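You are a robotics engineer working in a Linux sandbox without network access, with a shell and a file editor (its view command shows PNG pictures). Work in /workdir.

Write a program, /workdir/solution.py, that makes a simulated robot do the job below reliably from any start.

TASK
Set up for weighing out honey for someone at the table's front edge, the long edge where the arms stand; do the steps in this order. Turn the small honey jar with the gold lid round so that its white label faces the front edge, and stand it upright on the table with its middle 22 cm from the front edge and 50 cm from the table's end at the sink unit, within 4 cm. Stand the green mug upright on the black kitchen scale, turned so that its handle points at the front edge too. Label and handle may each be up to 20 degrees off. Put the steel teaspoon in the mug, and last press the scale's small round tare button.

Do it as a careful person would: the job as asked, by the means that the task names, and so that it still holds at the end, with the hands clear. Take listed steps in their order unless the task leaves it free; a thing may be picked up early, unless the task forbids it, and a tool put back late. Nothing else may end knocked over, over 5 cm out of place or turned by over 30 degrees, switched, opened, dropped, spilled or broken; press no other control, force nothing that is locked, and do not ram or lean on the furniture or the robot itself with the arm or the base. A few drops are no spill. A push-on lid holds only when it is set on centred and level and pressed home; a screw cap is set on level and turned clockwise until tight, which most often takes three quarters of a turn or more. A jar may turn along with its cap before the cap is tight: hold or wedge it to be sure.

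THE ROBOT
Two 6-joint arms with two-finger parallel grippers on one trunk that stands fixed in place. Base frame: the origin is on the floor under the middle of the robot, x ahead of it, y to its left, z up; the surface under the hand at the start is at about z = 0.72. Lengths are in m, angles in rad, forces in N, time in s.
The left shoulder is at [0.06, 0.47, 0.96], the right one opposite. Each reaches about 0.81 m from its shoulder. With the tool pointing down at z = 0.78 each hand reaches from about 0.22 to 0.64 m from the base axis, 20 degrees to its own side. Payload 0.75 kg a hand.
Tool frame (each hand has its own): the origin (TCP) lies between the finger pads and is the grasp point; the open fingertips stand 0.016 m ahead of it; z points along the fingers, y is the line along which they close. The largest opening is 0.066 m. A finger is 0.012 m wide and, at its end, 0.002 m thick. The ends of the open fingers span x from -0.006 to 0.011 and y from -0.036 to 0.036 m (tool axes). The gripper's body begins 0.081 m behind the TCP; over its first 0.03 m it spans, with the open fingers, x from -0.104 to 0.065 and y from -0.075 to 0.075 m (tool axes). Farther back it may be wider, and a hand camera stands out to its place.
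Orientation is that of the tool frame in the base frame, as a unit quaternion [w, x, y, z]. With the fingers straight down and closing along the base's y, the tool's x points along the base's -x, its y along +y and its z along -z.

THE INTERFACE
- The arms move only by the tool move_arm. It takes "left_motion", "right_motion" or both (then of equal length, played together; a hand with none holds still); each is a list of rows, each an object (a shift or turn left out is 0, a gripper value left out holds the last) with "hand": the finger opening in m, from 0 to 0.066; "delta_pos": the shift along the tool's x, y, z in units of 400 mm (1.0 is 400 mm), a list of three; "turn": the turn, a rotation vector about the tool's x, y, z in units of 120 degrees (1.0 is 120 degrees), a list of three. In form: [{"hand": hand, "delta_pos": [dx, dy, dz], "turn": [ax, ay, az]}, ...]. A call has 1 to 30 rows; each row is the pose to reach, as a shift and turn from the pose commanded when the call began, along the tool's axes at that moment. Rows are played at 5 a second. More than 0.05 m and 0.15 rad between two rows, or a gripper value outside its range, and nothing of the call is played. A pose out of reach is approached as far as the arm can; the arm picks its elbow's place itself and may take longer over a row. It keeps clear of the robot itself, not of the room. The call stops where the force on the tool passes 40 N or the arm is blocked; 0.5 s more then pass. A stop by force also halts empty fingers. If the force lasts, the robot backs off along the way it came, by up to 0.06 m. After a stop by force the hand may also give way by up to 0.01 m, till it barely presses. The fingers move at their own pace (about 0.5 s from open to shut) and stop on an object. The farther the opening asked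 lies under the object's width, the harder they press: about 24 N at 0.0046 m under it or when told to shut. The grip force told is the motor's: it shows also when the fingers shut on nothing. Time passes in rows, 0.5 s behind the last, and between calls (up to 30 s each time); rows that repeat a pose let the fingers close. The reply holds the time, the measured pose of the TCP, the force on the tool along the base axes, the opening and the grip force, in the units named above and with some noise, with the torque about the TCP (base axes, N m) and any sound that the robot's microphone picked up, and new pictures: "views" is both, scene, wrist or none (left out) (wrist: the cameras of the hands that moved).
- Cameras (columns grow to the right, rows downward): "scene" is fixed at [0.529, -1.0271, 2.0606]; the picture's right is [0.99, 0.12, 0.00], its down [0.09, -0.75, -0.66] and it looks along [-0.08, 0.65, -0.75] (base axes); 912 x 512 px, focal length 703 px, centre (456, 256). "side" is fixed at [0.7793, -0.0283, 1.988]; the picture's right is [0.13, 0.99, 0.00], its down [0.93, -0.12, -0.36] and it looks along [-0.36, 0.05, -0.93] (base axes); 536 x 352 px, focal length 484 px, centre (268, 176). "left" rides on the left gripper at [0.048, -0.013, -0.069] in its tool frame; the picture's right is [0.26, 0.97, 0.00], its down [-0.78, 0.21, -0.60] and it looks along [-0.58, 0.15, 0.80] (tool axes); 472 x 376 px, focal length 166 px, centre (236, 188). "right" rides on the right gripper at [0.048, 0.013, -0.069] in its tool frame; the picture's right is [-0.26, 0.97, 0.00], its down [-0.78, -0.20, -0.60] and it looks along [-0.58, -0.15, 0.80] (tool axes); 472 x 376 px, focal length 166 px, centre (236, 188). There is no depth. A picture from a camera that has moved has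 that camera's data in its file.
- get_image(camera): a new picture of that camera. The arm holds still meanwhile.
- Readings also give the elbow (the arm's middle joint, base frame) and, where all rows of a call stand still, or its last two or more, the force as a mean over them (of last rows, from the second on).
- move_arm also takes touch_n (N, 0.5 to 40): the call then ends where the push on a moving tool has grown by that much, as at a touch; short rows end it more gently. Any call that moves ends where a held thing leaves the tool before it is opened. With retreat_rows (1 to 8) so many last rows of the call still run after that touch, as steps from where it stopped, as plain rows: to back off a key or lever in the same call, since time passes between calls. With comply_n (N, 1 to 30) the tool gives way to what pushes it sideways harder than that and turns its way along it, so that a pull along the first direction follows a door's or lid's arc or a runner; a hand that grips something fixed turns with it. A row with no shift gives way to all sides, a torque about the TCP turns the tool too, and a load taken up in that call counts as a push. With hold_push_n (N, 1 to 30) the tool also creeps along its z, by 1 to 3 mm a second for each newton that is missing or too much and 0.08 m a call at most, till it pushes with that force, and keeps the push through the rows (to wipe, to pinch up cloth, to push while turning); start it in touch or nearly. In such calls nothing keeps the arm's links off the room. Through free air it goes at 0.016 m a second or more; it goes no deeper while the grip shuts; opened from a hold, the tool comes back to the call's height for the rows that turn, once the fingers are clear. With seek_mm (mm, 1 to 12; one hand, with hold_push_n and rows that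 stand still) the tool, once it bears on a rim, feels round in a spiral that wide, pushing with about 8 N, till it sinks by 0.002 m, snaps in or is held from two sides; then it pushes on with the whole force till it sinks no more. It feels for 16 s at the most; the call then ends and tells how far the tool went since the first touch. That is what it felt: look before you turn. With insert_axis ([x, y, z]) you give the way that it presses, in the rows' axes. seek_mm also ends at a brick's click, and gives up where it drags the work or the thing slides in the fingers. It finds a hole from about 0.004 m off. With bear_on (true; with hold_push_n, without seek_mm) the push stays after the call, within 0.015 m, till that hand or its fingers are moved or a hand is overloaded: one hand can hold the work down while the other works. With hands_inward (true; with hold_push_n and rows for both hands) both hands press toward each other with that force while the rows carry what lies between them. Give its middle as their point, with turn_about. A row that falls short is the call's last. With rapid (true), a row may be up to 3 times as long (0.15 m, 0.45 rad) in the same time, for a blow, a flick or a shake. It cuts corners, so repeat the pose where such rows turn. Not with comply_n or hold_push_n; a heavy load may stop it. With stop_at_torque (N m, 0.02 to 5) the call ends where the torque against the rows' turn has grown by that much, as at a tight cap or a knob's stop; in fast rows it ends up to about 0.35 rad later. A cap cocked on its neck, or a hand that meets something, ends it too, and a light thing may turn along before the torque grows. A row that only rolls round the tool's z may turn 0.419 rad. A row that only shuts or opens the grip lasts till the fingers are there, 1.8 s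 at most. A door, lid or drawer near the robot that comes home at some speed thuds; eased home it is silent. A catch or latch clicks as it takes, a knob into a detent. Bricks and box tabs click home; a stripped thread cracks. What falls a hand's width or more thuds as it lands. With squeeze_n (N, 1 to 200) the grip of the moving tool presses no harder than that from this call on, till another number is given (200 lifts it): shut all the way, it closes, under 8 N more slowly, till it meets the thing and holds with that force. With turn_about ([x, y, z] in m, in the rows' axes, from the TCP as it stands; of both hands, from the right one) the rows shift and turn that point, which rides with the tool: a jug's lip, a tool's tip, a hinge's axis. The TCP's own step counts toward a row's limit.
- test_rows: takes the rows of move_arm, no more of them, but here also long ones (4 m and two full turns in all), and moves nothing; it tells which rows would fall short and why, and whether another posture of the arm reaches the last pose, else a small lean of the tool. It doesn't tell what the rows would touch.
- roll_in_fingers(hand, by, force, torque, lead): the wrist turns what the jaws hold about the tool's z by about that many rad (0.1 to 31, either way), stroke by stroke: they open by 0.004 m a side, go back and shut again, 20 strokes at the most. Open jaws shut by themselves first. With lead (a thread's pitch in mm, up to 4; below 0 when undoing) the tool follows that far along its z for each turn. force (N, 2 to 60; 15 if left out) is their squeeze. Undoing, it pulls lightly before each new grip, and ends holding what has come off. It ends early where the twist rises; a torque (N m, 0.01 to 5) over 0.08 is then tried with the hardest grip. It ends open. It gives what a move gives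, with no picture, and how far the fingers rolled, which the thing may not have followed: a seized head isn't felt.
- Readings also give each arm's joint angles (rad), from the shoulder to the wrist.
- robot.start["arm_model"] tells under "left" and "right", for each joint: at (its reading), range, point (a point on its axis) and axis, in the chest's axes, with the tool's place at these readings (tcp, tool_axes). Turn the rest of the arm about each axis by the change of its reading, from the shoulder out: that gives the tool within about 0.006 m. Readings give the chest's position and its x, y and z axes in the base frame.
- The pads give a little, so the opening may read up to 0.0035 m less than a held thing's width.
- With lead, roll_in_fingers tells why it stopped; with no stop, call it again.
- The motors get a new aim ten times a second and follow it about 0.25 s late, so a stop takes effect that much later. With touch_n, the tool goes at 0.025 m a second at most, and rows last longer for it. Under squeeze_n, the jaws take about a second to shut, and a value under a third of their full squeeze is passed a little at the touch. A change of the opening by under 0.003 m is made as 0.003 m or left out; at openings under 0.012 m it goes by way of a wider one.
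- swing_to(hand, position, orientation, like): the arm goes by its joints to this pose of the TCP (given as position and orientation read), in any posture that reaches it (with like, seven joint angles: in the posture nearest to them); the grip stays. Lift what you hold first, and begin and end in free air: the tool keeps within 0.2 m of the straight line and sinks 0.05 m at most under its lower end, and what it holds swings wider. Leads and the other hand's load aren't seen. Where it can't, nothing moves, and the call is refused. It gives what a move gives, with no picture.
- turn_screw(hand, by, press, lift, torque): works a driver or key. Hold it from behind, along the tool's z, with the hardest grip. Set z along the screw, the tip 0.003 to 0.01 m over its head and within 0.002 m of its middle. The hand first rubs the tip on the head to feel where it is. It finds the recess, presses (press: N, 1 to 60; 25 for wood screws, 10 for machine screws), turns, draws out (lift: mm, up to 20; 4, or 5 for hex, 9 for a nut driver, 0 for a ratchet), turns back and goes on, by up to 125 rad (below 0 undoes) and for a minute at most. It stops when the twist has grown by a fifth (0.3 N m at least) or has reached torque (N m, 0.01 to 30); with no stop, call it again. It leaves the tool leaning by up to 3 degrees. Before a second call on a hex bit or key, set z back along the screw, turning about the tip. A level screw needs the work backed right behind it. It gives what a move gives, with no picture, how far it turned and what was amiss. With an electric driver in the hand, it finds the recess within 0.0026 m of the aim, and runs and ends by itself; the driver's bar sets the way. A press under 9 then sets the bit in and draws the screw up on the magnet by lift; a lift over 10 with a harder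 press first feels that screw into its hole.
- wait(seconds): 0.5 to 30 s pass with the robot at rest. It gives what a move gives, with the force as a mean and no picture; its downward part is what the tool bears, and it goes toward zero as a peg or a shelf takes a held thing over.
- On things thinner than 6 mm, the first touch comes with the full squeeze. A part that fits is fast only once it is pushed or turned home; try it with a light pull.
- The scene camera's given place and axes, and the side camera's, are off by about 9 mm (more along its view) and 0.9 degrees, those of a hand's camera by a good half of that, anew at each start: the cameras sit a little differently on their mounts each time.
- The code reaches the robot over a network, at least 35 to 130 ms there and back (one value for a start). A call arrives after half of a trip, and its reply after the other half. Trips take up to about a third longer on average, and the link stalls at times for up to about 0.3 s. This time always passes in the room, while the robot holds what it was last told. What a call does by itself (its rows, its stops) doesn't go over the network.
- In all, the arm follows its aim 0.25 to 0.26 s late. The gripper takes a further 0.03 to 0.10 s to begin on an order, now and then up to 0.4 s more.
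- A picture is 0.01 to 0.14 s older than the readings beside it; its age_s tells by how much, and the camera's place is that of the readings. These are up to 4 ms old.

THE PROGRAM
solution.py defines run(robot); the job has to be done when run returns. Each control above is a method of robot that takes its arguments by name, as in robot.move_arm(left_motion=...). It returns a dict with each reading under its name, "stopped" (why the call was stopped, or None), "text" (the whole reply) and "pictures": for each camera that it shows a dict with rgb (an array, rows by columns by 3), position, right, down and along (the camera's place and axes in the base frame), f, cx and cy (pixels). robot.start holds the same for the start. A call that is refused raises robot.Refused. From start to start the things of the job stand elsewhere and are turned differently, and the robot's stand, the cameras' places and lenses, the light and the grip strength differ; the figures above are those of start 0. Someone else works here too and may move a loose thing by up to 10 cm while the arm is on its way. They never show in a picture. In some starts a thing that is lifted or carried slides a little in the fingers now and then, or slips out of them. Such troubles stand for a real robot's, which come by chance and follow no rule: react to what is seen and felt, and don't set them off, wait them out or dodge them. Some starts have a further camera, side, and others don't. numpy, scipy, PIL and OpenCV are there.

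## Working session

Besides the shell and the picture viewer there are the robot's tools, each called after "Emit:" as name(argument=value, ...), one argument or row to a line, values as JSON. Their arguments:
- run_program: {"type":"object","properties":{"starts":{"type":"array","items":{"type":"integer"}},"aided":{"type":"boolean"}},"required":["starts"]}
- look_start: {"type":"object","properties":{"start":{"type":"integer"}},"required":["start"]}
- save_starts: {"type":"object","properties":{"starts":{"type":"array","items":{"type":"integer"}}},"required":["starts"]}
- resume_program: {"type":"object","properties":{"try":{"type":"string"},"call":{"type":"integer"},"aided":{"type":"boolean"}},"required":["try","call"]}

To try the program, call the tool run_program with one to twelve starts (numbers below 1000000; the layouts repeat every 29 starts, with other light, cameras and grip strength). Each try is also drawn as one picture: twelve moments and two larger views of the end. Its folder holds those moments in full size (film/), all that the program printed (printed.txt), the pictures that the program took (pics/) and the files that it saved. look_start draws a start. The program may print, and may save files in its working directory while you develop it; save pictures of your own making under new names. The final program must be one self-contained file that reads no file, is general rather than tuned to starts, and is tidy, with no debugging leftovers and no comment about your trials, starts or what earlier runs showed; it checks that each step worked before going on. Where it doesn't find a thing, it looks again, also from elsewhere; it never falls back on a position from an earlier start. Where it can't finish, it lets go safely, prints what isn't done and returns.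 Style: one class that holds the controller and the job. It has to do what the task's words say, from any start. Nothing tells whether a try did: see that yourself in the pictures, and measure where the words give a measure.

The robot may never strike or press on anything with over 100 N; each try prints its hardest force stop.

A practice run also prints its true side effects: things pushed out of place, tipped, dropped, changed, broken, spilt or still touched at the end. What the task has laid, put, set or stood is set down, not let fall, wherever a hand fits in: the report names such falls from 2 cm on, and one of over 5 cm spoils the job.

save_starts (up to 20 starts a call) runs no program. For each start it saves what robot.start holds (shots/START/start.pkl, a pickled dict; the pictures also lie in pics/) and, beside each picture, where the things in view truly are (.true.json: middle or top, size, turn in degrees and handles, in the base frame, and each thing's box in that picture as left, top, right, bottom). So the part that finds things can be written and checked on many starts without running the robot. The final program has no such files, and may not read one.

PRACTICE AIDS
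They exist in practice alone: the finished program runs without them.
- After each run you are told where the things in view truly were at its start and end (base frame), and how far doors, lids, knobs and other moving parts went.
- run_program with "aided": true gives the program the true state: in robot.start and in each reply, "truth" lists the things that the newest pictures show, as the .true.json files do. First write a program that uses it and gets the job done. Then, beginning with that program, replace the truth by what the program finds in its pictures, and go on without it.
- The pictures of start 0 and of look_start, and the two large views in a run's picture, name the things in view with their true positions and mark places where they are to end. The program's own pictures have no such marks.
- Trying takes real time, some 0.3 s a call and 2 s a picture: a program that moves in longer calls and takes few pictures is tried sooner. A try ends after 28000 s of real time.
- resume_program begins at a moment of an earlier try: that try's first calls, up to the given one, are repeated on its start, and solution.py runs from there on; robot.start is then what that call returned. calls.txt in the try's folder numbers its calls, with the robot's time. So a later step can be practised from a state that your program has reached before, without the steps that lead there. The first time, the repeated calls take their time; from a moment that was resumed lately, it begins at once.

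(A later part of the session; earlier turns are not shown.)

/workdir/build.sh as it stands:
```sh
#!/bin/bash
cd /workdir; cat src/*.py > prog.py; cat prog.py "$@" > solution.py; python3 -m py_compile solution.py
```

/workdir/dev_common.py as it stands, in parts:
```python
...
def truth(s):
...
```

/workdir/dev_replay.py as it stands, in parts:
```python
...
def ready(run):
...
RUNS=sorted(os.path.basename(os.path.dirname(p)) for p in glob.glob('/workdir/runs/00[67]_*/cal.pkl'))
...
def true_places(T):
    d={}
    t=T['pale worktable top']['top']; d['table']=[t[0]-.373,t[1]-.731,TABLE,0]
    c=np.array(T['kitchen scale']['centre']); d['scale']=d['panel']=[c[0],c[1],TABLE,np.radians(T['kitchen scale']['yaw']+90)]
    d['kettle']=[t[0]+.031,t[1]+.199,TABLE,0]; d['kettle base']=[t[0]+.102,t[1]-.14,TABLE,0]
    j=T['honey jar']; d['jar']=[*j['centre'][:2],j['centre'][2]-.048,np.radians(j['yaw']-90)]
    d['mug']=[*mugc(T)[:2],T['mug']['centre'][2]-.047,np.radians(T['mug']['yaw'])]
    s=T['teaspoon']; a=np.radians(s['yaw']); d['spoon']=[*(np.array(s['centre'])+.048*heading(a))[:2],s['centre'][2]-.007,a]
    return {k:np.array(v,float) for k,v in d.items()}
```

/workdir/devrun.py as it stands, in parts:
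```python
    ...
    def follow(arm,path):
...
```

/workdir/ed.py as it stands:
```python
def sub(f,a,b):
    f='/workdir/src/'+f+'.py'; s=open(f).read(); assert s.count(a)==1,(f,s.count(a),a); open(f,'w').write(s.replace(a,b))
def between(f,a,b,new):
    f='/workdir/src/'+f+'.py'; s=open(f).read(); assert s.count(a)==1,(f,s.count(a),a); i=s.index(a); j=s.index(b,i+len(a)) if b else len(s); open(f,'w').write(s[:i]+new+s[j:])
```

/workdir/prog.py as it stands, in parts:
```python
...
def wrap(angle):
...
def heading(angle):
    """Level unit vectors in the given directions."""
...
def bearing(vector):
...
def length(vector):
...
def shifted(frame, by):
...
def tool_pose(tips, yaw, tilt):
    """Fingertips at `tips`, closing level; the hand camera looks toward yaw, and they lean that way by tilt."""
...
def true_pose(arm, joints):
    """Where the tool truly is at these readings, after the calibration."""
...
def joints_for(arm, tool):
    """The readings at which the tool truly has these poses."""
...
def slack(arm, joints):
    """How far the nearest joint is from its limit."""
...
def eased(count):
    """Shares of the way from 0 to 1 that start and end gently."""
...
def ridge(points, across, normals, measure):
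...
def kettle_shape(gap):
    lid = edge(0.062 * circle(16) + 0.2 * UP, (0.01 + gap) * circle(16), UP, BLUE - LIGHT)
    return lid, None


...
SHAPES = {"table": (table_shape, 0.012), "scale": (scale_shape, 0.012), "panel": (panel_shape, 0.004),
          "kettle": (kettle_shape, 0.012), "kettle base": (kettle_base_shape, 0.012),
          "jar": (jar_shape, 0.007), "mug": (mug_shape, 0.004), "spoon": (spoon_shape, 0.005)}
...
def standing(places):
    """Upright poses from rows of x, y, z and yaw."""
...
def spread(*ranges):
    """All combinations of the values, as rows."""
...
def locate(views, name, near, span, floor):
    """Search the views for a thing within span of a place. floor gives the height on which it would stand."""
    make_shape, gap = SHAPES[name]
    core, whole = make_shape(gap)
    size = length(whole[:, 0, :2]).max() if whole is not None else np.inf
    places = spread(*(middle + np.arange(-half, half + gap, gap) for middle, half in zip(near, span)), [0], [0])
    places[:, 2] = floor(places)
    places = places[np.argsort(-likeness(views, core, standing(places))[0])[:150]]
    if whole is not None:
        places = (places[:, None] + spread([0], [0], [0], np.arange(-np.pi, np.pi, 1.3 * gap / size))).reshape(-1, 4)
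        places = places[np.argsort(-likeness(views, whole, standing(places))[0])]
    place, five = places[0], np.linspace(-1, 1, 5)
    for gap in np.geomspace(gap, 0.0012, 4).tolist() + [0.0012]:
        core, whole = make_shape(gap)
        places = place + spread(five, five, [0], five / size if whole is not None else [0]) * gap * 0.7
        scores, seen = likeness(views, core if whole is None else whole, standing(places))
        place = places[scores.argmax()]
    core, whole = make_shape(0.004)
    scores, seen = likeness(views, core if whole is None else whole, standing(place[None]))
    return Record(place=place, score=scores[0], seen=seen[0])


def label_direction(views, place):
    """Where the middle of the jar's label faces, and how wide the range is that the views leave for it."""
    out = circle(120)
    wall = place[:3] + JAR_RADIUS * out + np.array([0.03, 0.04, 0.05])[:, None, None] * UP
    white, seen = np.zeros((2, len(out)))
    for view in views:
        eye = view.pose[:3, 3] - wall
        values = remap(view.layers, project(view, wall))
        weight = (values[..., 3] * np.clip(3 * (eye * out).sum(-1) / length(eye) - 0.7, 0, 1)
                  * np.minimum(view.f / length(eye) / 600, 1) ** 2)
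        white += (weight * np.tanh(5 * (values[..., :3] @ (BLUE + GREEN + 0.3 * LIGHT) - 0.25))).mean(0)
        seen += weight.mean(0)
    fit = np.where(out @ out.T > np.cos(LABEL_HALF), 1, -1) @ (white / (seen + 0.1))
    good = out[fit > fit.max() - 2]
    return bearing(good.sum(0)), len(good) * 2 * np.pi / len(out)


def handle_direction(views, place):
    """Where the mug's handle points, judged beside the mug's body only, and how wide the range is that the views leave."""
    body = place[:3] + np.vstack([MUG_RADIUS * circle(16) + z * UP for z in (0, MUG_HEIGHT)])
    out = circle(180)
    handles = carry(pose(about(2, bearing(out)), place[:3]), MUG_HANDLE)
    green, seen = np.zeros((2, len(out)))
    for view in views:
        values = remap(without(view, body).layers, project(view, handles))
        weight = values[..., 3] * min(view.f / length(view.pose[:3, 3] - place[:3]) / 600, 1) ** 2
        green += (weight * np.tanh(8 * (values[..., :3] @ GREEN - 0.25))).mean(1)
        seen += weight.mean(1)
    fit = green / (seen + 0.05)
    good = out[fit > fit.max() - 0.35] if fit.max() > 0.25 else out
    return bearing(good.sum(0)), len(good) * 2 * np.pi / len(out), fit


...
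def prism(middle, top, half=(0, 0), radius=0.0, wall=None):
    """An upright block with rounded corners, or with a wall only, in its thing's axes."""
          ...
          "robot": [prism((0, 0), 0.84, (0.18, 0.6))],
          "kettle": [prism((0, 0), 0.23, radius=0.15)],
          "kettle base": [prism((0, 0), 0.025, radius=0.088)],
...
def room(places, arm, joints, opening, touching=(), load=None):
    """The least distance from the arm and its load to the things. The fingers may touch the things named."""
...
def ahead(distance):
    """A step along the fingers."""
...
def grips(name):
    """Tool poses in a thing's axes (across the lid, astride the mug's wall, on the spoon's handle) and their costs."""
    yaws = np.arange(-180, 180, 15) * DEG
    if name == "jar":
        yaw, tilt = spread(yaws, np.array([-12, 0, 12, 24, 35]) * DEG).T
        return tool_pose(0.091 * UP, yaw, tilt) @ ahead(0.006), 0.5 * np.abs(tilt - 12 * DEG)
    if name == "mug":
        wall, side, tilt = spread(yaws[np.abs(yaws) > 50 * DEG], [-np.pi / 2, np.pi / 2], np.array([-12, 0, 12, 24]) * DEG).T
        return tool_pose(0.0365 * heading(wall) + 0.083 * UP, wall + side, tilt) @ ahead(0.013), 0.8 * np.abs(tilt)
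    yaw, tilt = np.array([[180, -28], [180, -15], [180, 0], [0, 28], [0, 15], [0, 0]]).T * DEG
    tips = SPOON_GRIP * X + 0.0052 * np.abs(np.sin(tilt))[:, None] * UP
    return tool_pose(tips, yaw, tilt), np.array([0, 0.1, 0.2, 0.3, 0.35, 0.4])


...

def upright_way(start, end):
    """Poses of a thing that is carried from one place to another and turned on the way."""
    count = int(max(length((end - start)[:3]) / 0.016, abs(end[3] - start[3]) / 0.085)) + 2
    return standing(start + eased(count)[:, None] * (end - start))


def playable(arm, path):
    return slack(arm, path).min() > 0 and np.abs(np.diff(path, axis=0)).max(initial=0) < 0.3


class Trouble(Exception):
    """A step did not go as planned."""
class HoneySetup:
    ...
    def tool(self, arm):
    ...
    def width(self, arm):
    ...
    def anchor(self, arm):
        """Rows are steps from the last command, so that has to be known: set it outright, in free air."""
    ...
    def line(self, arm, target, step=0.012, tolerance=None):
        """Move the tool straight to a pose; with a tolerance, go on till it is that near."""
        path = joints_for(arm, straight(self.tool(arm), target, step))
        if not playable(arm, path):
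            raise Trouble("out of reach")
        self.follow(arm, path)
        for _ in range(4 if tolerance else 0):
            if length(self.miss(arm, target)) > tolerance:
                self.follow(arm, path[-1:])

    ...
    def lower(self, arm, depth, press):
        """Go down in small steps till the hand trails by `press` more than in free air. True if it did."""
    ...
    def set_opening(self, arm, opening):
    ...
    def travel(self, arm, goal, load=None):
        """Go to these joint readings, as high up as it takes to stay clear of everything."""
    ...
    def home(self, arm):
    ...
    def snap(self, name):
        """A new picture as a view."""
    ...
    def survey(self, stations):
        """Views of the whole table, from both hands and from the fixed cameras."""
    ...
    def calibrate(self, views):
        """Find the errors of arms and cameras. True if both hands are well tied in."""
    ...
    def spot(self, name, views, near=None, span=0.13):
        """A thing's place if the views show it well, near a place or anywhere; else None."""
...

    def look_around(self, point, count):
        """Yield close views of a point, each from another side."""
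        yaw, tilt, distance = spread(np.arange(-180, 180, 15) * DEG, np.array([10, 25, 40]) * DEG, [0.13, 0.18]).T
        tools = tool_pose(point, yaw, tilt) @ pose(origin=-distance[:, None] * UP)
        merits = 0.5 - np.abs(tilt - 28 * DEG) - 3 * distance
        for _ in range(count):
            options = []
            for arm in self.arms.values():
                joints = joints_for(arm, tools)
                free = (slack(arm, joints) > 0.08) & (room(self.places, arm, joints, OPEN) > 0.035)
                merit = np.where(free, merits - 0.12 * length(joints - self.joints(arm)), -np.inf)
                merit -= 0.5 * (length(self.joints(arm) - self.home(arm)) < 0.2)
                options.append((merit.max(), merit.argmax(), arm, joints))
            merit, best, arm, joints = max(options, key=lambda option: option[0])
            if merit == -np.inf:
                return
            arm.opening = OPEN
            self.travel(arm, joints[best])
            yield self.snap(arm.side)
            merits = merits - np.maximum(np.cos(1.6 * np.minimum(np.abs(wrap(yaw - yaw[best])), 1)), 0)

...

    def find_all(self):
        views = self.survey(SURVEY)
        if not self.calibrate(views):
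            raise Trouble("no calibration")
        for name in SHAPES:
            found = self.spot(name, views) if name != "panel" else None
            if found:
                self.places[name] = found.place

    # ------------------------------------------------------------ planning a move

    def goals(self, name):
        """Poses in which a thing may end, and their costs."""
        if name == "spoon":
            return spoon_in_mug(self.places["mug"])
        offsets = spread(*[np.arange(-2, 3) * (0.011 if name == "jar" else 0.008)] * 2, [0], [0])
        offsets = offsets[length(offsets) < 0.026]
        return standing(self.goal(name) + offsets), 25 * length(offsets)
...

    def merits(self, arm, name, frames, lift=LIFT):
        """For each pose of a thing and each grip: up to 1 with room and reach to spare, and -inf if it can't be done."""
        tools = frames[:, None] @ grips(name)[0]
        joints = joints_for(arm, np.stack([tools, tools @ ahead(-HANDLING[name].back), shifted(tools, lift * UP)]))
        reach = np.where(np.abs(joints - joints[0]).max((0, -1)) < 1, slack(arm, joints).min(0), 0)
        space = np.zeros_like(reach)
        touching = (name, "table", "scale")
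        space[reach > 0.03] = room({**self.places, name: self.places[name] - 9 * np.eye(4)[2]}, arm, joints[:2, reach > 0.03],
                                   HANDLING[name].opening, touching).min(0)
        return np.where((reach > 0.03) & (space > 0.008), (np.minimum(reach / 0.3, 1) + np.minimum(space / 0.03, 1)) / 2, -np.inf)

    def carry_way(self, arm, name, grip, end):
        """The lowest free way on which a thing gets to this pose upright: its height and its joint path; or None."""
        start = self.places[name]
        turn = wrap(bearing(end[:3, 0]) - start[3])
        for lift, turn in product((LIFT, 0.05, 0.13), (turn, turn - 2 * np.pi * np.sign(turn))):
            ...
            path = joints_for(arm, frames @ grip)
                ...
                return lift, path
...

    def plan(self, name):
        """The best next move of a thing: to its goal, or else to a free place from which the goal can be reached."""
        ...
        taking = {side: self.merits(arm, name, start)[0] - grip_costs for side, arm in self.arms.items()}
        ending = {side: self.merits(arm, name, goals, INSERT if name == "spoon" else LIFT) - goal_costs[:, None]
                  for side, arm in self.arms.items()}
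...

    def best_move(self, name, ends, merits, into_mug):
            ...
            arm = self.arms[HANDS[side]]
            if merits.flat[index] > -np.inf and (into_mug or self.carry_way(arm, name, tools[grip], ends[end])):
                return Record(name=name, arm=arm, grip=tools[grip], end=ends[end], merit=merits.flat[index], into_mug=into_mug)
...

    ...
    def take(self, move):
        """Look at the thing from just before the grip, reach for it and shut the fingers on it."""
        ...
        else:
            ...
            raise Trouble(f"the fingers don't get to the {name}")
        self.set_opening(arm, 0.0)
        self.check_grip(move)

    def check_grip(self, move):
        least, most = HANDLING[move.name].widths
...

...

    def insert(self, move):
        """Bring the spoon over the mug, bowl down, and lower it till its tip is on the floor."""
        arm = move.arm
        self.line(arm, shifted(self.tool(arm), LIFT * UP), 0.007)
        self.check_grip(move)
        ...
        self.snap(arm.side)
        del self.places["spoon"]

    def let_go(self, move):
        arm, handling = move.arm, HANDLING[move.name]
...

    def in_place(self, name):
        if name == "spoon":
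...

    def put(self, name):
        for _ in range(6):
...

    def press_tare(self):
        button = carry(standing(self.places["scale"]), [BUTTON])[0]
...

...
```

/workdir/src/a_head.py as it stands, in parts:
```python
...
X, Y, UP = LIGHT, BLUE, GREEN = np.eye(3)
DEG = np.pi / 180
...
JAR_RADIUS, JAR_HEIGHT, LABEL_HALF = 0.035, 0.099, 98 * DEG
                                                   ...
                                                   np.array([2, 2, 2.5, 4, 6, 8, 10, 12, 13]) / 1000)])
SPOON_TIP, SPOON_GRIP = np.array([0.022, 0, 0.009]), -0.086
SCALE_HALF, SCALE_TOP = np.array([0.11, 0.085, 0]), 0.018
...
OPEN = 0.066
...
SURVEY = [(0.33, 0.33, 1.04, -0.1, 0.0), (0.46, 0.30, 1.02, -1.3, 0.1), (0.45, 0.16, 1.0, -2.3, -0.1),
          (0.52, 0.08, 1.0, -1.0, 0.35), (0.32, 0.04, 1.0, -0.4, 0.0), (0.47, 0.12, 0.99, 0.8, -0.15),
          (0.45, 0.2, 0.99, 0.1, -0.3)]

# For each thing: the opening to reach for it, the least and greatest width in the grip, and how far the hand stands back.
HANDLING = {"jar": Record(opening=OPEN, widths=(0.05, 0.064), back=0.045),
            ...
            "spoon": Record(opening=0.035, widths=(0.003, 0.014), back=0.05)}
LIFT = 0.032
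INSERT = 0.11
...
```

View /workdir/v/carve.png

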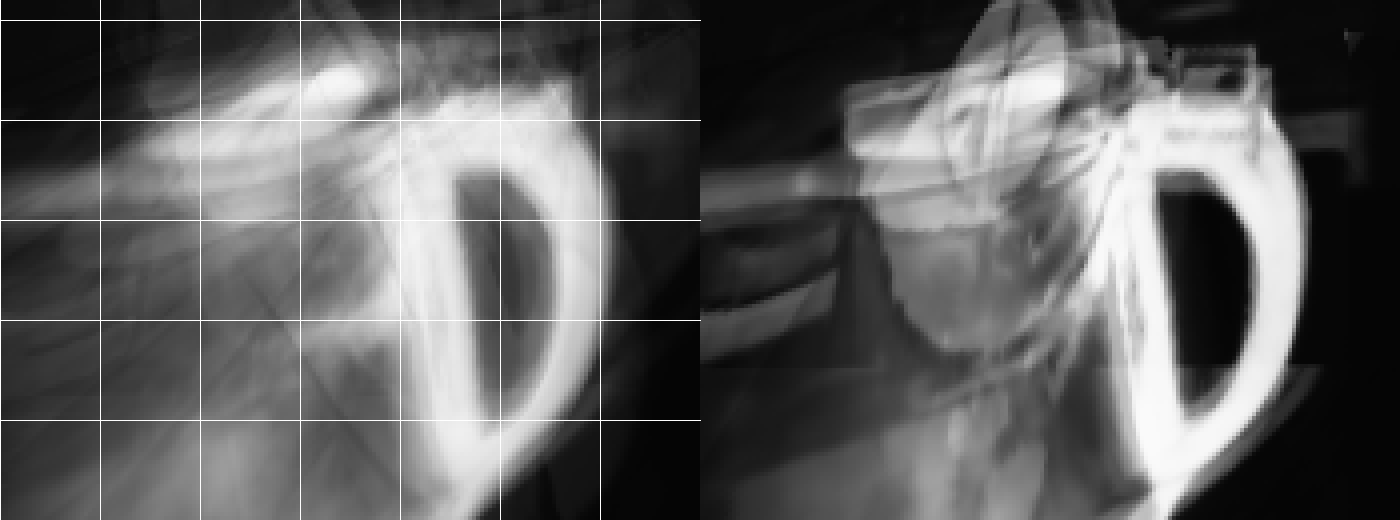

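```bash
cd /workdir && python3 - <<'EOF'
from ed import *
sub('a_head','SPOON_TIP, SPOON_GRIP','''KETTLE_HANDLE = np.array([[105, 0, 195], [118, 0, 188], [130, 0, 175], [142, 0, 140], [140, 0, 100]]) / 1000
SPOON_TIP, SPOON_GRIP''')
between('a_head','# For each thing: the opening','LIFT =','''# For each thing: its mass, the opening to reach for it, the least and greatest width in the grip, and how far the hand stands back.
HANDLING = {"jar": Record(mass=0.5, opening=OPEN, widths=(0.05, 0.064), back=0.045),
            "mug": Record(mass=0.3, opening=0.04, widths=(0.002, 0.012), back=0.06),
            "spoon": Record(mass=0.02, opening=0.035, widths=(0.002, 0.014), back=0.05)}
''')
sub('a_head','LIFT = 0.032','LIFT = 0.02')
sub('d_find','''    return lid, None
''','''    return lid, np.vstack([lid, ridge(KETTLE_HANDLE, (0.025 + gap) * Y, UP, BLUE - LIGHT)])
''')
sub('e_plan','[prism((0, 0), 0.23, radius=0.15)]','[prism((0, 0), 0.22, radius=0.09), prism((0.11, 0), 0.225, (0.025, 0), 0.022)]')
sub('d_find','''def label_direction(views, place):
    """Where the middle of the jar's label faces, and how wide the range is that the views leave for it."""''','''def best_direction(out, fit, margin):
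    """The middle of the directions that fit about best, and how far they stray from it."""
    good = bearing(out[fit > fit.max() - margin])
    middle = bearing(heading(good).sum(0))
    return middle, np.abs(wrap(good - middle)).max()


def label_direction(views, place):
    """Where the middle of the jar's label faces, and the doubt about it."""''')
sub('d_find','''    fit = np.where(out @ out.T > np.cos(LABEL_HALF), 1, -1) @ (white / (seen + 0.1))
    good = out[fit > fit.max() - 2]
    return bearing(good.sum(0)), len(good) * 2 * np.pi / len(out)
''','''    return best_direction(out, np.where(out @ out.T > np.cos(LABEL_HALF), 1, -1) @ (white / (seen + 0.1)), 2)
''')
sub('d_find','and how wide the range is that the views leave."""','and the doubt about it."""')
between('d_find','    fit = green / (seen + 0.05)',None,'''    return best_direction(out, green / (seen + 0.05), 0.35)
''')
sub('d_find','return Record(place=place, score=scores[0], seen=seen[0])','''doubt = 0.0
    if name in ("jar", "mug"):
        place[3], doubt = (label_direction if name == "jar" else handle_direction)(views, place)
    return Record(place=place, score=scores[0], seen=seen[0], doubt=doubt)''')
sub('e_plan','np.array([-12, 0, 12, 24, 35]) * DEG','np.array([-12, 0, 12, 24, 35, 45, 55]) * DEG')
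sub('e_plan','''def playable(arm, path):
    return slack(arm, path).min() > 0 and''','''def playable(arm, path, least=0.0):
    return slack(arm, path).min() > least and''')
sub('f_control','''        if name == "jar":
            found.place[3], found.doubt = label_direction(views, found.place)
''','')
between('f_control','    def look_around','    def find_all','''    def look_around(self, point, count, slant=0.0):
        """Yield close views of a point, each from another side, with the tool tilted by about slant."""
        yaw, tilt, distance = spread(np.arange(-180, 180, 15) * DEG, np.arange(-10, 41, 10) * DEG, [0.13, 0.18]).T
        tools = tool_pose(point, yaw, tilt) @ ahead(-distance[:, None])
        merits = -2 * np.abs(tilt - slant) - 3 * distance
        for _ in range(count):
            options = []
            for arm in self.arms.values():
                joints = joints_for(arm, tools)
                free = (slack(arm, joints) > 0.08) & (room(self.places, arm, joints, OPEN) > 0.035)
                merit = np.where(free, merits - 0.12 * length(joints - self.joints(arm)), -np.inf)
                merit -= 0.5 * (length(self.joints(arm) - self.home(arm)) < 0.2)
                options.append((merit.max(), merit.argmax(), arm, joints))
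            merit, best, arm, joints = max(options, key=lambda option: option[0])
            if merit == -np.inf:
                return
            arm.opening = OPEN
            self.travel(arm, joints[best])
            yield self.snap(arm.side)
            merits = merits - np.maximum(np.cos(1.6 * np.minimum(np.abs(wrap(yaw - yaw[best])), 1)), 0)

    def find(self, name):
        """Measure a thing's place anew: from nearby, or else by a survey of the table."""
        for _ in range(3):
            views, expected = [], self.places[name]
            for view in self.look_around(expected[:3] + 0.06 * UP * (name != "spoon"), 4, 28 * DEG * (name == "jar")):
                views.append(view)
                found = self.spot(name, views, expected) if len(views) > 1 else None
                if found and found.seen > 0.5 and found.doubt < 12 * DEG:
                    self.places[name] = found.place
                    return views
            self.note(self.survey(SURVEY))
        raise Trouble(f"the {name} is not to be seen")

    def note(self, views):
        """Note the places of all things that a survey shows."""
        for name in SHAPES:
            found = self.spot(name, views) if name != "panel" else None
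            if found:
                self.places[name] = found.place

''')
between('f_control','    def find_all','    # ------------------------------------------------------------ planning','''    def find_all(self):
        views = self.survey(SURVEY)
        if not self.calibrate(views):
            raise Trouble("no calibration")
        self.note(views)

''')
between('f_control','    def carry_way','    def plan(','''    def carry_way(self, arm, name, grip, start, end):
        """The joint path of the lowest free way on which a thing gets from a place to a pose upright; or None."""
        turn = wrap(bearing(end[:3, 0]) - start[3])
        for lift, turn in product((LIFT, 0.04, 0.13), (turn, turn - 2 * np.pi * np.sign(turn))):
            height = max(start[2], end[2, 3]) + lift
            frames = upright_way(np.array([*start[:2], height, start[3]]), np.array([*end[:2, 3], height, start[3] + turn]))
            path = joints_for(arm, frames @ grip)
            if playable(arm, path) and room(self.places, arm, path, HANDLING[name].opening,
                                            load=Record(name=name, grip=grip)).min() > 0.012:
                return path
        return None

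''')
sub('f_control','''(into_mug or self.carry_way(arm, name, tools[grip], ends[end])):''','''(
                    into_mug or self.carry_way(arm, name, tools[grip], self.places[name], ends[end]) is not None):''')
sub('f_control','def merits(self, arm, name, frames, lift=LIFT):','def merits(self, arm, name, frames, lift=0.04):')
sub('f_control','INSERT if name == "spoon" else LIFT)','INSERT if name == "spoon" else 0.04)')
sub('f_control','''        if not playable(arm, path):
            raise Trouble("out of reach")''','''        if not playable(arm, path, min(slack(arm, self.joints(arm)), 0) - 0.03):
            raise Trouble("out of reach")''')
between('f_control','    def check_grip','    def insert','''    def holds(self, move):
        least, most = HANDLING[move.name].widths
        return move.arm.opening == 0 and least <= self.width(move.arm) <= most

    def check_grip(self, move):
        if not self.holds(move):
            raise Trouble(f"the {move.name} is not in the grip")

    def set_down(self, move, end):
        """Carry the thing low and upright, and lower it till it stands."""
        name, arm = move.name, move.arm
        held = self.tool(arm) @ np.linalg.inv(move.grip)
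        way = self.carry_way(arm, name, move.grip, np.array([*held[:2, 3], self.places[name][2], bearing(held[:3, 0])]), end)
        if way is None:
            raise Trouble("no free way")
        self.line(arm, true_pose(arm, way[0]), 0.007, 0.005)
        self.check_grip(move)
        self.follow(arm, way)
        self.check_grip(move)
        self.line(arm, shifted(end, 0.014 * UP) @ move.grip, 0.006, 0.004)
        self.places[name] = np.append(end[:3, 3], bearing(end[:3, 0]))
        self.lower(arm, 0.02, 0.002 if name == "spoon" else 0.004)

''')
sub('f_control','''        self.set_opening(arm, 0.0)
        self.check_grip(move)
''','''        self.set_opening(arm, 0.0)
        self.check_grip(move)
        arm.load = handling.mass
''')
sub('f_control','self.line(arm, shifted(self.tool(arm), LIFT * UP), 0.007)','self.line(arm, shifted(self.tool(arm), 0.035 * UP), 0.007)')
between('f_control','    def let_go','    def in_place','''    def give_back(self, move):
        """After a trouble, set down what is still in the grip: where it came from, or else right here."""
        arm = move.arm
        if arm.adrift:
            self.anchor(arm)
        if self.holds(move):
            try:
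                self.set_down(move, standing(self.places[move.name]))
            except Trouble:
                self.anchor(arm)
                self.lower(arm, 0.2, 0.004)

    def let_go(self, move):
        arm, handling = move.arm, HANDLING[move.name]
        arm.load, arm.trim = 0.0, np.zeros((2, 6))
        self.set_opening(arm, handling.opening)
        self.line(arm, self.tool(arm) @ ahead(-handling.back), 0.007)

''')
between('f_control','    def put(','    def press_tare','''    def make(self, move):
        """Make a move, or as much of it as works, and end with the hand free."""
        try:
            self.take(move)
            if move.into_mug:
                self.insert(move)
            else:
                self.set_down(move, move.end)
        except Trouble as trouble:
            print(f"Trying again: {trouble}")
            self.give_back(move)
        self.let_go(move)

    def put(self, name):
        for _ in range(6):
            if self.in_place(name):
                return
            self.make(self.plan(name))
            if name in self.places:
                self.find(name)
            else:
                list(self.look_around(self.places["mug"][:3] + 0.09 * UP, 3))
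        raise Trouble(f"the {name} does not get to its place")

''')
sub('f_control','''        del self.places["spoon"]
''','''        del self.places["spoon"]
        self.places["spoon in mug"] = self.places["mug"]
''')
EOF
sed -i 's/ recover/ recover give_back make note/' devrun.py
./build.sh devrun.py; sed -i "s/txt+=' lift %.0f'.*/txt+=' lift %.0f'%(1e3*(true_pose(m.arm,job.carry_way(m.arm,name,m.grip,job.places[name],m.end)[0])@np.linalg.inv(m.grip))[2,3]-720)/" t9.py; sed -i 's/t\[1\]+.199,TABLE,0\]/t[1]+.199,TABLE,-145*DEG]/' dev_replay.py; python3 t9.py; cat > t21.py <<'EOF'
from dev_replay import *
for run in RUNS:
    job,T=ready(run); P=true_places(T); f=job.spot('kettle',job.views); print(run,(f.place-P['kettle'])*[1e3,1e3,1e3,1/DEG],f.score)
EOF
python3 t21.py
```

```text
0  | jar: l t35 m1.80 lift 20[0. 0.]  | mug: r t0 m2.00 lift 38[0. 0.]  | spoon: l t-15 m1.63 tool tilt 67 1s
1  | jar: l t12 m2.00 lift 20[0. 0.]  | mug: r t0 m2.00 lift 38[0. 0.]  | spoon: l t-28 m1.75 tool tilt 54 1s
2  | jar: l t12 m2.00 lift 20[0. 0.]  | mug: r t0 m2.00 lift 38[0. 0.]  | spoon: l t-15 m1.43 tool tilt 67 1s
3  | jar: l t24 m1.71 lift 20[0. 0.]  | mug: r t0 m1.87 lift 38[0. 0.]  | spoon: l t-15 m1.44 tool tilt 67 1s
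4  | jar: l t12 m2.00 lift 20[0. 0.]  | mug: r t0 m2.00 lift 38[0. 0.]  | spoon: l t-28 m1.75 tool tilt 54 1s
5  | jar: l t35 m1.80 lift 20[0. 0.]  | mug: r t0 m2.00 lift 38[0. 0.]  | spoon: l t-28 m1.75 tool tilt 54 1s
6  | jar: r t12 m2.00 lift 40[0. 0.]  | mug: r t0 m2.00 lift 38[0. 0.]  | spoon: l t-28 m1.24 lift 20[ 52. 389.] r t-28 m1.53 tool tilt 54 1s
7  | jar: l t12 m2.00 lift 20[0. 0.]  | mug: r t0 m2.00 lift 38[0. 0.]  | spoon: l t0 m1.23 tool tilt 72 1s
8  | jar: l t35 m1.59 lift 40[0. 0.]  | mug: r t-12 m1.78 lift 38[0. 0.]  | spoon: l t-28 m1.75 tool tilt 54 1s
9  | jar: l t35 m1.73 lift 20[0. 0.]  | mug: r t24 m1.11 lift 38[0. 0.]  | spoon: l t-15 m1.25 tool tilt 67 1s
10  | jar: l t12 m2.00 lift 20[0. 0.]  | mug: r t0 m2.00 lift 38[0. 0.]  | spoon: l t-15 m1.51 tool tilt 67 1s
11  | jar: l t24 m1.78 lift 20[0. 0.]  | mug: r t0 m2.00 lift 38[0. 0.]  | spoon: l t-15 m1.50 tool tilt 67 1s
12  | jar: l t12 m2.00 lift 20[0. 0.]  | mug: r t0 m2.00 lift 38[0. 0.]  | spoon: l t0 m1.47 tool tilt 72 1s
13  | jar: l t24 m1.90 lift 20[0. 0.]  | mug: r t0 m2.00 lift 38[0. 0.]  | spoon: l t-28 m1.54 tool tilt 54 1s
14  | jar: l t45 m1.70 lift 20[0. 0.]  | mug: r t0 m2.00 lift 38[0. 0.]  | spoon: l t-28 m1.73 tool tilt 54 1s
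15  | jar: l t12 m2.00 lift 20[0. 0.]  | mug: r t0 m2.00 lift 38[0. 0.]  | spoon: l t0 m1.04 lift 130[-91. 319.] l t-28 m1.75 tool tilt 54 1s
16  | jar: l t12 m2.00 lift 20[0. 0.]  | mug: r t0 m2.00 lift 38[0. 0.]  | spoon: l t-28 m1.75 tool tilt 54 1s
17  | jar: l t12 m2.00 lift 20[0. 0.]  | mug: r t0 m2.00 lift 38[0. 0.]  | spoon: l t-15 m1.57 tool tilt 67 1s
18  | jar: l t12 m2.00 lift 20[0. 0.]  | mug: r t0 m2.00 lift 38[0. 0.]  | spoon: l t-15 m1.63 tool tilt 67 1s
19  | jar: l t35 m1.51 lift 40[0. 0.]  | mug: r t0 m2.00 lift 38[0. 0.]  | spoon: l t-28 m1.75 tool tilt 54 1s
20  | jar: l t12 m2.00 lift 20[0. 0.]  | mug: r t0 m2.00 lift 38[0. 0.]  | spoon: l t0 m1.47 tool tilt 72 1s
21  | jar: l t45 m1.65 lift 130[0. 0.]  | mug: r t0 m2.00 lift 38[0. 0.]  | spoon: l t-28 m1.73 tool tilt 54 1s
22  | jar: l t35 m1.80 lift 20[0. 0.]  | mug: r t0 m2.00 lift 38[0. 0.]  | spoon: l t-28 m1.75 tool tilt 54 1s
23  | jar: l t24 m1.90 lift 20[0. 0.]  | mug: r t0 m2.00 lift 38[0. 0.]  | spoon: l t-15 m1.33 tool tilt 67 1s
24  | jar: l t35 m1.70 lift 40[0. 0.]  | mug: r t0 m2.00 lift 38[0. 0.]  | spoon: l t-28 m1.75 tool tilt 54 1s
25  | jar: l t12 m2.00 lift 20[0. 0.]  | mug: r t0 m2.00 lift 38[0. 0.]  | spoon: l t0 m1.11 tool tilt 72 1s
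26  | jar: l t35 m1.80 lift 20[0. 0.]  | mug: r t0 m2.00 lift 38[0. 0.]  | spoon: l t-15 m1.43 tool tilt 67 1s
27  | jar: l t35 m1.78 lift 20[0. 0.]  | mug: r t0 m2.00 lift 38[0. 0.]  | spoon: l t0 m1.34 tool tilt 72 1s
28  | jar: l t24 m1.90 lift 40[0. 0.]  | mug: r t-12 m1.56 lift 38[0. 0.]  | spoon: l t-28 m1.75 tool tilt 54 1s
006_start0 [-13.611   7.241   0.      3.929] 0.49094062036716934
006_start3 [16.544  4.5    0.    -3.136] 0.4730349297109175
006_start4 [-2.871  7.51   0.     5.05 ] 0.47830064572251585
006_start6 [-7.794  1.26   0.     5.25 ] 0.5321236071372866
006_start8 [-1.706 11.71   0.     3.905] 0.49919050785268965
006_start9 [ -5.561   4.401   0.    245.296] 0.5174181822054515
007_start11 [ 4.465 11.71   0.     1.148] 0.46441478477996023
```

```bash
cd /workdir && python3 - <<'EOF'
from ed import *
sub('f_control','''        for lift, turn in product((LIFT, 0.04, 0.13), (turn, turn - 2 * np.pi * np.sign(turn))):
            height = max(start[2], end[2, 3]) + lift
            frames = upright_way(np.array([*start[:2], height, start[3]]), np.array([*end[:2, 3], height, start[3] + turn]))
''','''        for lift, bulge, turn in product((LIFT, 0.035), (0, 0.04, -0.04, 0.08, -0.08), (turn, turn - 2 * np.pi * np.sign(turn))):
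            height = max(start[2], end[2, 3]) + lift
            frames = upright_way(np.array([*start[:2], height, start[3]]), np.array([*end[:2, 3], height, start[3] + turn]), bulge)
''')
between('e_plan','def upright_way','def playable','''def upright_way(start, end, bulge):
    """Poses of a thing that is carried from one place to another in a curve, and turned on the way."""
    share = eased(int(max((length((end - start)[:3]) + abs(bulge)) / 0.016, abs(end[3] - start[3]) / 0.085)) + 2)[:, None]
    aside = bulge * np.append(heading(bearing(end - start) + np.pi / 2), 0)
    return standing(start + share * (end - start) + np.sin(np.pi * share) * aside)


''')
EOF
./build.sh devrun.py; python3 t9.py 6 8 15 19 21 24 28; python3 -c "
from dev_common import *
for s in range(29):
    T=truth(s); print(s,[round(T[k]['yaw']) for k in T if k.endswith('kettle')],end='; ')"
```

```text
6  | jar: r t12 m2.00 lift 20[0. 0.]  | mug: r t0 m2.00 lift 38[0. 0.]  | spoon: l t-28 m1.24 lift 20[ 52. 389.] r t-28 m1.53 tool tilt 54 1s
8  | jar: l t35 m1.59 lift 20[0. 0.]  | mug: r t-12 m1.78 lift 38[0. 0.]  | spoon: l t-28 m1.75 tool tilt 54 1s
15  | jar: l t12 m2.00 lift 20[0. 0.]  | mug: r t0 m2.00 lift 38[0. 0.]  | spoon: l t0 m1.03 lift 20[-58. 269.] l t-28 m1.75 tool tilt 54 1s
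19  | jar: l t35 m1.51 lift 20[0. 0.]  | mug: r t0 m2.00 lift 38[0. 0.]  | spoon: l t-28 m1.75 tool tilt 54 1s
21  | jar: l t45 m1.64 lift 20[0. 0.]  | mug: r t0 m2.00 lift 38[0. 0.]  | spoon: l t-28 m1.73 tool tilt 54 1s
24  | jar: l t35 m1.70 lift 20[0. 0.]  | mug: r t0 m2.00 lift 38[0. 0.]  | spoon: l t-28 m1.75 tool tilt 54 1s
28  | jar: l t24 m1.90 lift 20[0. 0.]  | mug: r t-12 m1.56 lift 38[0. 0.]  | spoon: l t-28 m1.75 tool tilt 54 1s
0 []; 1 []; 2 []; 3 []; 4 [-145]; 5 []; 6 []; 7 []; 8 []; 9 [-145]; 10 []; 11 [-145]; 12 []; 13 []; 14 []; 15 []; 16 []; 17 []; 18 []; 19 []; 20 []; 21 []; 22 []; 23 []; 24 []; 25 []; 26 []; 27 [-145]; 28 []; 
```

Emit:
run_program(
  starts=[0,4],
  aided=true,
)

```text
start 0: the program ran to its end; ended at 470 s after 235 calls; force stops 12, the hardest at 40 N; side effects: none; picture: runs/010_start0/film.png
truly, at the start (base frame, m): honey jar middle [0.585, 0.06, 0.768], turned -52.0 degrees; pale worktable top top [0.578, 0.36, 0.72], turned -90.0 degrees; mug middle [0.489, -0.249, 0.767], turned -18.0 degrees; kitchen scale pan top [0.418, -0.05, 0.738], turned -90.0 degrees; teaspoon middle [0.367, 0.281, 0.727], turned 44.0 degrees; kitchen scale tare button middle [0.314, -0.105, 0.739], slid to -0.0 (shut 0.0, open 0.002); kitchen scale middle [0.4, -0.05, 0.729], turned -90.0 degrees; lid middle [0.585, 0.06, 0.812], turned -52.0 degrees; tear strip middle [0.671, -0.151, 0.725], turned -90.0 degrees; kettle switch middle [0.522, 0.498, 0.937], turned to 0.0 degrees (shut 0.0, open 14.0)
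truly, at the end (base frame, m): honey jar middle [0.554, 0.1, 0.768], turned -60.0 degrees; pale worktable top top [0.578, 0.36, 0.72], turned -90.0 degrees; mug middle [0.489, -0.249, 0.767], turned -18.0 degrees; kitchen scale pan top [0.418, -0.05, 0.738], turned -90.0 degrees; teaspoon middle [0.367, 0.281, 0.727], turned 44.0 degrees; kitchen scale tare button middle [0.314, -0.105, 0.739], slid to -0.0 (shut 0.0, open 0.002); lid middle [0.554, 0.1, 0.812], turned -60.0 degrees; kitchen scale middle [0.4, -0.05, 0.729], turned -90.0 degrees; kettle base middle [0.68, 0.22, 0.732], turned -90.0 degrees; tear strip middle [0.671, -0.151, 0.725], turned -90.0 degrees; sponge middle [0.45, -0.72, 0.926]; drink sachet middle [0.712, -0.15, 0.725], turned -90.0 degrees; kettle switch middle [0.522, 0.498, 0.937], turned to 0.0 degrees (shut 0.0, open 14.0); tear strip middle [0.672, -0.25, 0.725], turned -90.0 degrees; sugar pourer middle [0.87, -0.06, 0.787], turned -70.0 degrees; kettle base cord middle [0.883, 0.135, 0.741]
truly, parts that move: kitchen scale tare button slides from 0 (shut) to 2 (open) mm: -0 at the start, -0 to -0 on the way, -0 at the end; kettle switch turns from 0 (shut) to 14 (open) degrees: 0 at the start, 0 to 0 on the way, 0 at the end; kettle lid turns from 0 (shut) to 78 (open) degrees: -0 at the start, -0 to -0 on the way, -0 at the end; top left sink unit drawer slides from 0 (shut) to 475 (open) mm: 0 at the start, 0 to 0 on the way, 0 at the end
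Trying again: stopped in row 6 (left hand): the force on the tool passed its limit at 40 N (the readings are from after the stop); the commanded pose is now the measured one
Trying again: stopped in row 5 (left hand): the force on the tool passed its limit at 40 N (the readings are from after the stop); the commanded pose is now the measured one
Trying again: stopped in row 12 (left hand): the force on the tool passed its limit at 40 N (the readings are from after the stop); the commanded pose is now the measured one
Trying again: stopped in row 11 (left hand): the force on the tool passed its limit at 40 N (the readings are from after the stop); the commanded pose is now the measured one
Trying again: stopped in row 5 (left hand): the force on the tool passed its limit at 40 N (the readings are from after the stop); the commanded pose is now the measured one
Trying again: stopped in row 6 (left hand): the force on the tool passed its limit at 40 N (the readings are from after the stop); the commanded pose is now the measured one
lution.py", line 1191, in do
    self.put(name)
    ~~~~~~~~^^^^^^
  File "solution.py", line 1232, in g
    try: r=f(*a,**k)
           ~^^^^^^^^
  File "solution.py", line 1159, in put
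    raise Trouble(f"the {name} does not get to its place")
<run_path>.Trouble: the jar does not get to its place

start 4: the program ran to its end; ended at 634 s after 278 calls; force stops 1, the hardest at 40 N; side effects: none; picture: runs/010_start4/film.png
truly, at the start (base frame, m): honey jar middle [0.531, 0.15, 0.768], turned 11.0 degrees; pale worktable top top [0.578, 0.36, 0.72], turned -90.0 degrees; mug middle [0.474, -0.272, 0.767], turned -104.0 degrees; kitchen scale pan top [0.418, -0.05, 0.738], turned -90.0 degrees; teaspoon middle [0.374, 0.257, 0.727], turned -83.0 degrees; kitchen scale tare button middle [0.314, -0.105, 0.739], slid to -0.0 (shut 0.0, open 0.002); kettle switch middle [0.522, 0.498, 0.937], turned to 0.0 degrees (shut 0.0, open 14.0); kettle lid middle [0.609, 0.559, 0.926], turned to -0.0 degrees (shut 0.0, open 78.0); electric kettle middle [0.58, 0.539, 0.829], turned -145.0 degrees; kitchen scale middle [0.4, -0.05, 0.729], turned -90.0 degrees
truly, at the end (base frame, m): honey jar middle [0.427, 0.134, 0.768], turned -93.0 degrees; pale worktable top top [0.578, 0.36, 0.72], turned -90.0 degrees; mug middle [0.4, -0.049, 0.785], turned 179.0 degrees; kitchen scale pan top [0.418, -0.05, 0.738], turned -90.0 degrees; teaspoon middle [0.415, -0.07, 0.808], turned 85.0 degrees; kitchen scale tare button middle [0.314, -0.105, 0.739], slid to -0.0 (shut 0.0, open 0.002); kettle switch middle [0.522, 0.498, 0.937], turned to 0.0 degrees (shut 0.0, open 14.0); sponge middle [0.45, -0.72, 0.926]; kettle lid middle [0.609, 0.559, 0.926], turned to -0.0 degrees (shut 0.0, open 78.0); lid middle [0.427, 0.134, 0.812], turned -93.0 degrees; electric kettle middle [0.58, 0.539, 0.829], turned -145.0 degrees
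truly, parts that move: kitchen scale tare button slides from 0 (shut) to 2 (open) mm: -0 at the start, -0 to 2 on the way, -0 at the end; kettle switch turns from 0 (shut) to 14 (open) degrees: 0 at the start, 0 to 0 on the way, 0 at the end; kettle lid turns from 0 (shut) to 78 (open) degrees: -0 at the start, -0 to -0 on the way, -0 at the end; top left sink unit drawer slides from 0 (shut) to 475 (open) mm: 0 at the start, 0 to 0 on the way, 0 at the end
Trying again: stopped in row 2 (left hand): the force on the tool passed its limit at 40 N (the readings are from after the stop); the commanded pose is now the measured one
```

```bash
cd /workdir; cat > tr.sh <<'EOF'
#!/bin/bash
cut -c1-${W:-150} /workdir/runs/$1/trace.txt | grep -v -E ' pic | travel |spot (table|kettle)' | sed -E 's/<([a-z]+ [a-z]+)[^>]*> call/\1 call/; s/ the force on the tool passed.*/ F40/; s/  +/ /g'
EOF
chmod +x tr.sh; ./tr.sh 010_start4; ./tr.sh 010_start0 | sed -n 7,30p
```

```text
 0.0 survey call 0
 205.9 calibrate -> True
 205.9 note call 77
 205.9 spot scale -> [398.1 -49.1 720. -0.1] score 0.78 seen 2.91 doubt 0
 205.9 spot jar -> [529.2 147.9 720. -78. ] score 0.45 seen 1.31 doubt 3
 205.9 spot mug -> [ 473.8 -254. 720. -103. ] score 0.48 seen 3.06 doubt 5
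 205.9 spot spoon -> [379.9 209.6 720. -83. ] score 0.66 seen 4.56 doubt 0
 205.9 put jar call 77
 205.9 plan jar -> <jar left tilt 12 yaw -15 end [425.4 129.5 720. 179.5] merit 2.00>
 205.9 make jar left call 77
 205.9 take jar left call 77
 240.1 spot jar 0.03 -> [ 529.2 147.3 720. -161.2] score 0.43 seen 0.31 doubt 179
 242.7 line left 0.008 0.0015 miss [-0.7 0.5 0. ] calls 2 w 66.1
 245.2 line left 0.005 0.002 miss [-0.3 1. -1.4] calls 2 w 66.1
 246.8 set_opening left 0.0 w 57.4 f 32.8
 246.8 set_down <jar left tilt 12 yaw -15 end [425.4 129.5 720. 179.5] merit 2.00> call 87
 249.7 line left 0.007 0.005 miss [1.1 0. 4.1] calls 2 w 57.4
 279.5 line left 0.006 0.004 miss [ 0.1 -0.2 1.4] calls 2 w 57.7
 287.1 lower left 0.02 0.004 True tips [424.3 130.5 807.7] F [3.9, -2.4, 9.6] calls 9
 287.1 let_go jar left call 106
 288.8 set_opening left 0.066 w 66.1 f 0.0
 290.8 line left 0.007 miss [ 0.6 -0.7 2. ] calls 1 w 66.1
 290.8 find jar call 108
 312.6 spot jar -> [424.5 133.6 720. 177. ] score 0.67 seen 0.81 doubt 3
 312.6 find jar -> 
 312.6 put mug call 117
 312.6 plan mug -> <mug right tilt 0 yaw -150 end [416.1 -49.1 738. 179.5] merit 2.00>
 312.6 make mug right call 117
 312.6 take mug right call 117
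 332.0 spot mug 0.03 -> [ 474.8 -254.2 720. -105. ] score 0.48 seen 0.56 doubt 5
 333.9 line right 0.008 0.0015 miss [0.3 0.3 0.1] calls 1 w 39.9
 335.6 line right 0.005 0.002 miss [0.2 0.4 0.8] calls 1 w 39.9
 337.3 set_opening right 0.0 w 4.6 f 32.6
 337.3 set_down <mug right tilt 0 yaw -150 end [416.1 -49.1 738. 179.5] merit 2.00> call 126
 339.3 line right 0.007 0.005 miss [ 0. -3.8 -3. ] calls 1 w 4.6
 347.9 line right 0.006 0.004 miss [ 0. 1.4 -1.1] calls 1 w 4.6
 357.3 lower right 0.02 0.004 True tips [434.4 -80.4 807.4] F [-2.1, -3.0, 7.6] calls 11
 357.3 let_go mug right call 141
 359.0 set_opening right 0.04 w 39.5 f 0.0
 361.4 line right 0.007 miss [ 0.6 -0.8 2.4] calls 1 w 39.5
 361.4 find mug call 143
 379.1 spot mug -> [415. -49.1 738. 179. ] score 0.69 seen 1.32 doubt 5
 379.1 find mug -> 
 379.1 put spoon call 151
 379.1 plan spoon -> <spoon left tilt -28 yaw 180 end [415. -54.7 768.5 90. ] merit 1.72>
 379.1 make spoon left call 151
 379.1 take spoon left call 151
 408.5 spot spoon 0.03 -> [380.9 206.4 720. -83.6] score 0.70 seen 0.79 doubt 0
 411.8 line left 0.008 0.0015 miss [-0.7 -0.8 0.5] calls 3 w 35.0
 413.2 line left 0.005 0.002 miss [-0.2 -1.3 -1. ] calls 1 w 35.0
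 419.3 lower left 0.012 0.002 True tips [374.7 291.9 721.8] F [-9.2, 7.3, 17.7] calls 7
 419.3 STOP stopped in row 2 (left hand): F40
 420.2 TROUBLE in set_opening stopped in row 2 (left hand): F40
 420.2 TROUBLE in take stopped in row 2 (left hand): F40
 420.2 give_back spoon left call 171
 421.0 set_down <spoon left tilt -28 yaw 180 end [415. -54.7 768.5 90. ] merit 1.72> call 172
 422.3 line left 0.007 0.005 miss [-0.2 -0.5 1.4] calls 1 w 7.3
 424.2 line left 0.006 0.004 miss [ 0.1 -1. -0.2] calls 1 w 7.3
 432.7 lower left 0.02 0.002 True tips [374.3 291.2 721.6] F [-9.5, 1.8, 11.6] calls 10
 432.7 let_go spoon left call 185
 434.4 set_opening left 0.035 w 35.3 f 0.1
 436.6 line left 0.007 miss [-2.1 1.4 2.3] calls 1 w 35.3
 436.6 find spoon call 187
 448.7 spot spoon -> [381.6 210.5 720. -83.5] score 0.83 seen 1.89 doubt 0
 448.7 find spoon -> 
 448.7 plan spoon -> <spoon left tilt -28 yaw 180 end [415. -54.7 768.5 90. ] merit 1.74>
 448.7 make spoon left call 194
 448.7 take spoon left call 194
 458.8 spot spoon 0.03 -> [385.3 208.1 720. -82. ] score 0.71 seen 0.74 doubt 0
 462.2 line left 0.008 0.0015 miss [ 0. -0.9 -0.2] calls 3 w 35.0
 463.7 line left 0.005 0.002 miss [ 0.3 -0.7 0.3] calls 1 w 35.0
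 469.6 lower left 0.012 0.002 True tips [375. 292.7 721.6] F [-9.7, 4.4, 17.2] calls 7
 471.3 set_opening left 0.0 w 7.3 f 33.1
 471.3 insert spoon left call 210
 473.1 line left 0.007 miss [-1.2 1.9 0.7] calls 1 w 7.3
 492.2 line left 0.008 0.003 miss [ 2.4 -0.3 0.2] calls 1 w 7.3
 494.9 line left 0.005 0.003 miss [ 1.7 -0.6 0.4] calls 2 w 7.3
 495.7 let_go spoon left call 223
 497.5 set_opening left 0.035 w 35.3 f 0.1
 499.8 line left 0.007 miss [ 4.8 -0.5 1.2] calls 1 w 35.3
 566.9 press_tare call 246
 601.7 spot panel 0.012 -> [397.9 -46.2 720. 1.1] score 0.82 seen 1.00 doubt 0
 603.5 set_opening right 0.0 w 0.0 f 25.9
 606.5 line right 0.008 0.0015 miss [ 0. -0.8 0.7] calls 3 w 0.0
 607.7 line right 0.005 0.0015 miss [ 0.5 -0.1 -1.1] calls 1 w 0.0
 612.8 SOUND heard: click
 617.0 lower right 0.016 0.006 True tips [314.1 -98.8 740.1] F [-10.0, -13.6, 22.1] calls 11
 619.1 line right 0.008 miss [-2.6 -0.6 4.4] calls 1 w 0.0
 620.7 set_opening right 0.066 w 65.8 f 0.0
 197.7 spot spoon -> [393.9 312.7 720. 43.7] score 0.55 seen 3.68 doubt 0
 197.7 put jar call 76
 197.7 plan jar -> <jar left tilt 35 yaw 90 end [ 418. 128.6 720. -179.8] merit 1.80>
 197.7 make jar left call 76
 197.7 take jar left call 76
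 231.1 spot jar 0.03 -> [ 580.8 60.1 720. -138. ] score 0.45 seen 0.37 doubt 3
 234.9 line left 0.008 0.0015 miss [-0.1 -0. 0.2] calls 4 w 65.9
 236.4 line left 0.005 0.002 miss [1.1 0.3 0.3] calls 1 w 65.9
 238.0 set_opening left 0.0 w 57.2 f 23.9
 238.0 set_down <jar left tilt 35 yaw 90 end [ 418. 128.6 720. -179.8] merit 1.80> call 87
 241.0 STOP stopped in row 6 (left hand): F40
 242.6 TROUBLE in line stopped in row 6 (left hand): F40
 242.6 TROUBLE in set_down stopped in row 6 (left hand): F40
 242.6 give_back jar left call 89
 243.3 set_down <jar left tilt 35 yaw 90 end [ 418. 128.6 720. -179.8] merit 1.80> call 90
 243.3 STOP stopped in row 11 (left hand): F40
 245.9 TROUBLE in line stopped in row 11 (left hand): F40
 245.9 TROUBLE in set_down stopped in row 11 (left hand): F40
 247.5 lower left 0.2 0.004 True tips [579.3 63.4 811.6] F [-25.1, 16.1, -2.7] calls 1
 247.5 let_go jar left call 93
 249.1 set_opening left 0.066 w 65.9 f 0.1
 251.2 line left 0.007 miss [ 4.9 -0.4 2.7] calls 1 w 65.9
 251.2 find jar call 95
 261.4 spot jar -> [ 577.2 66.7 720. -141. ] score 0.50 seen 0.80 doubt 3
```

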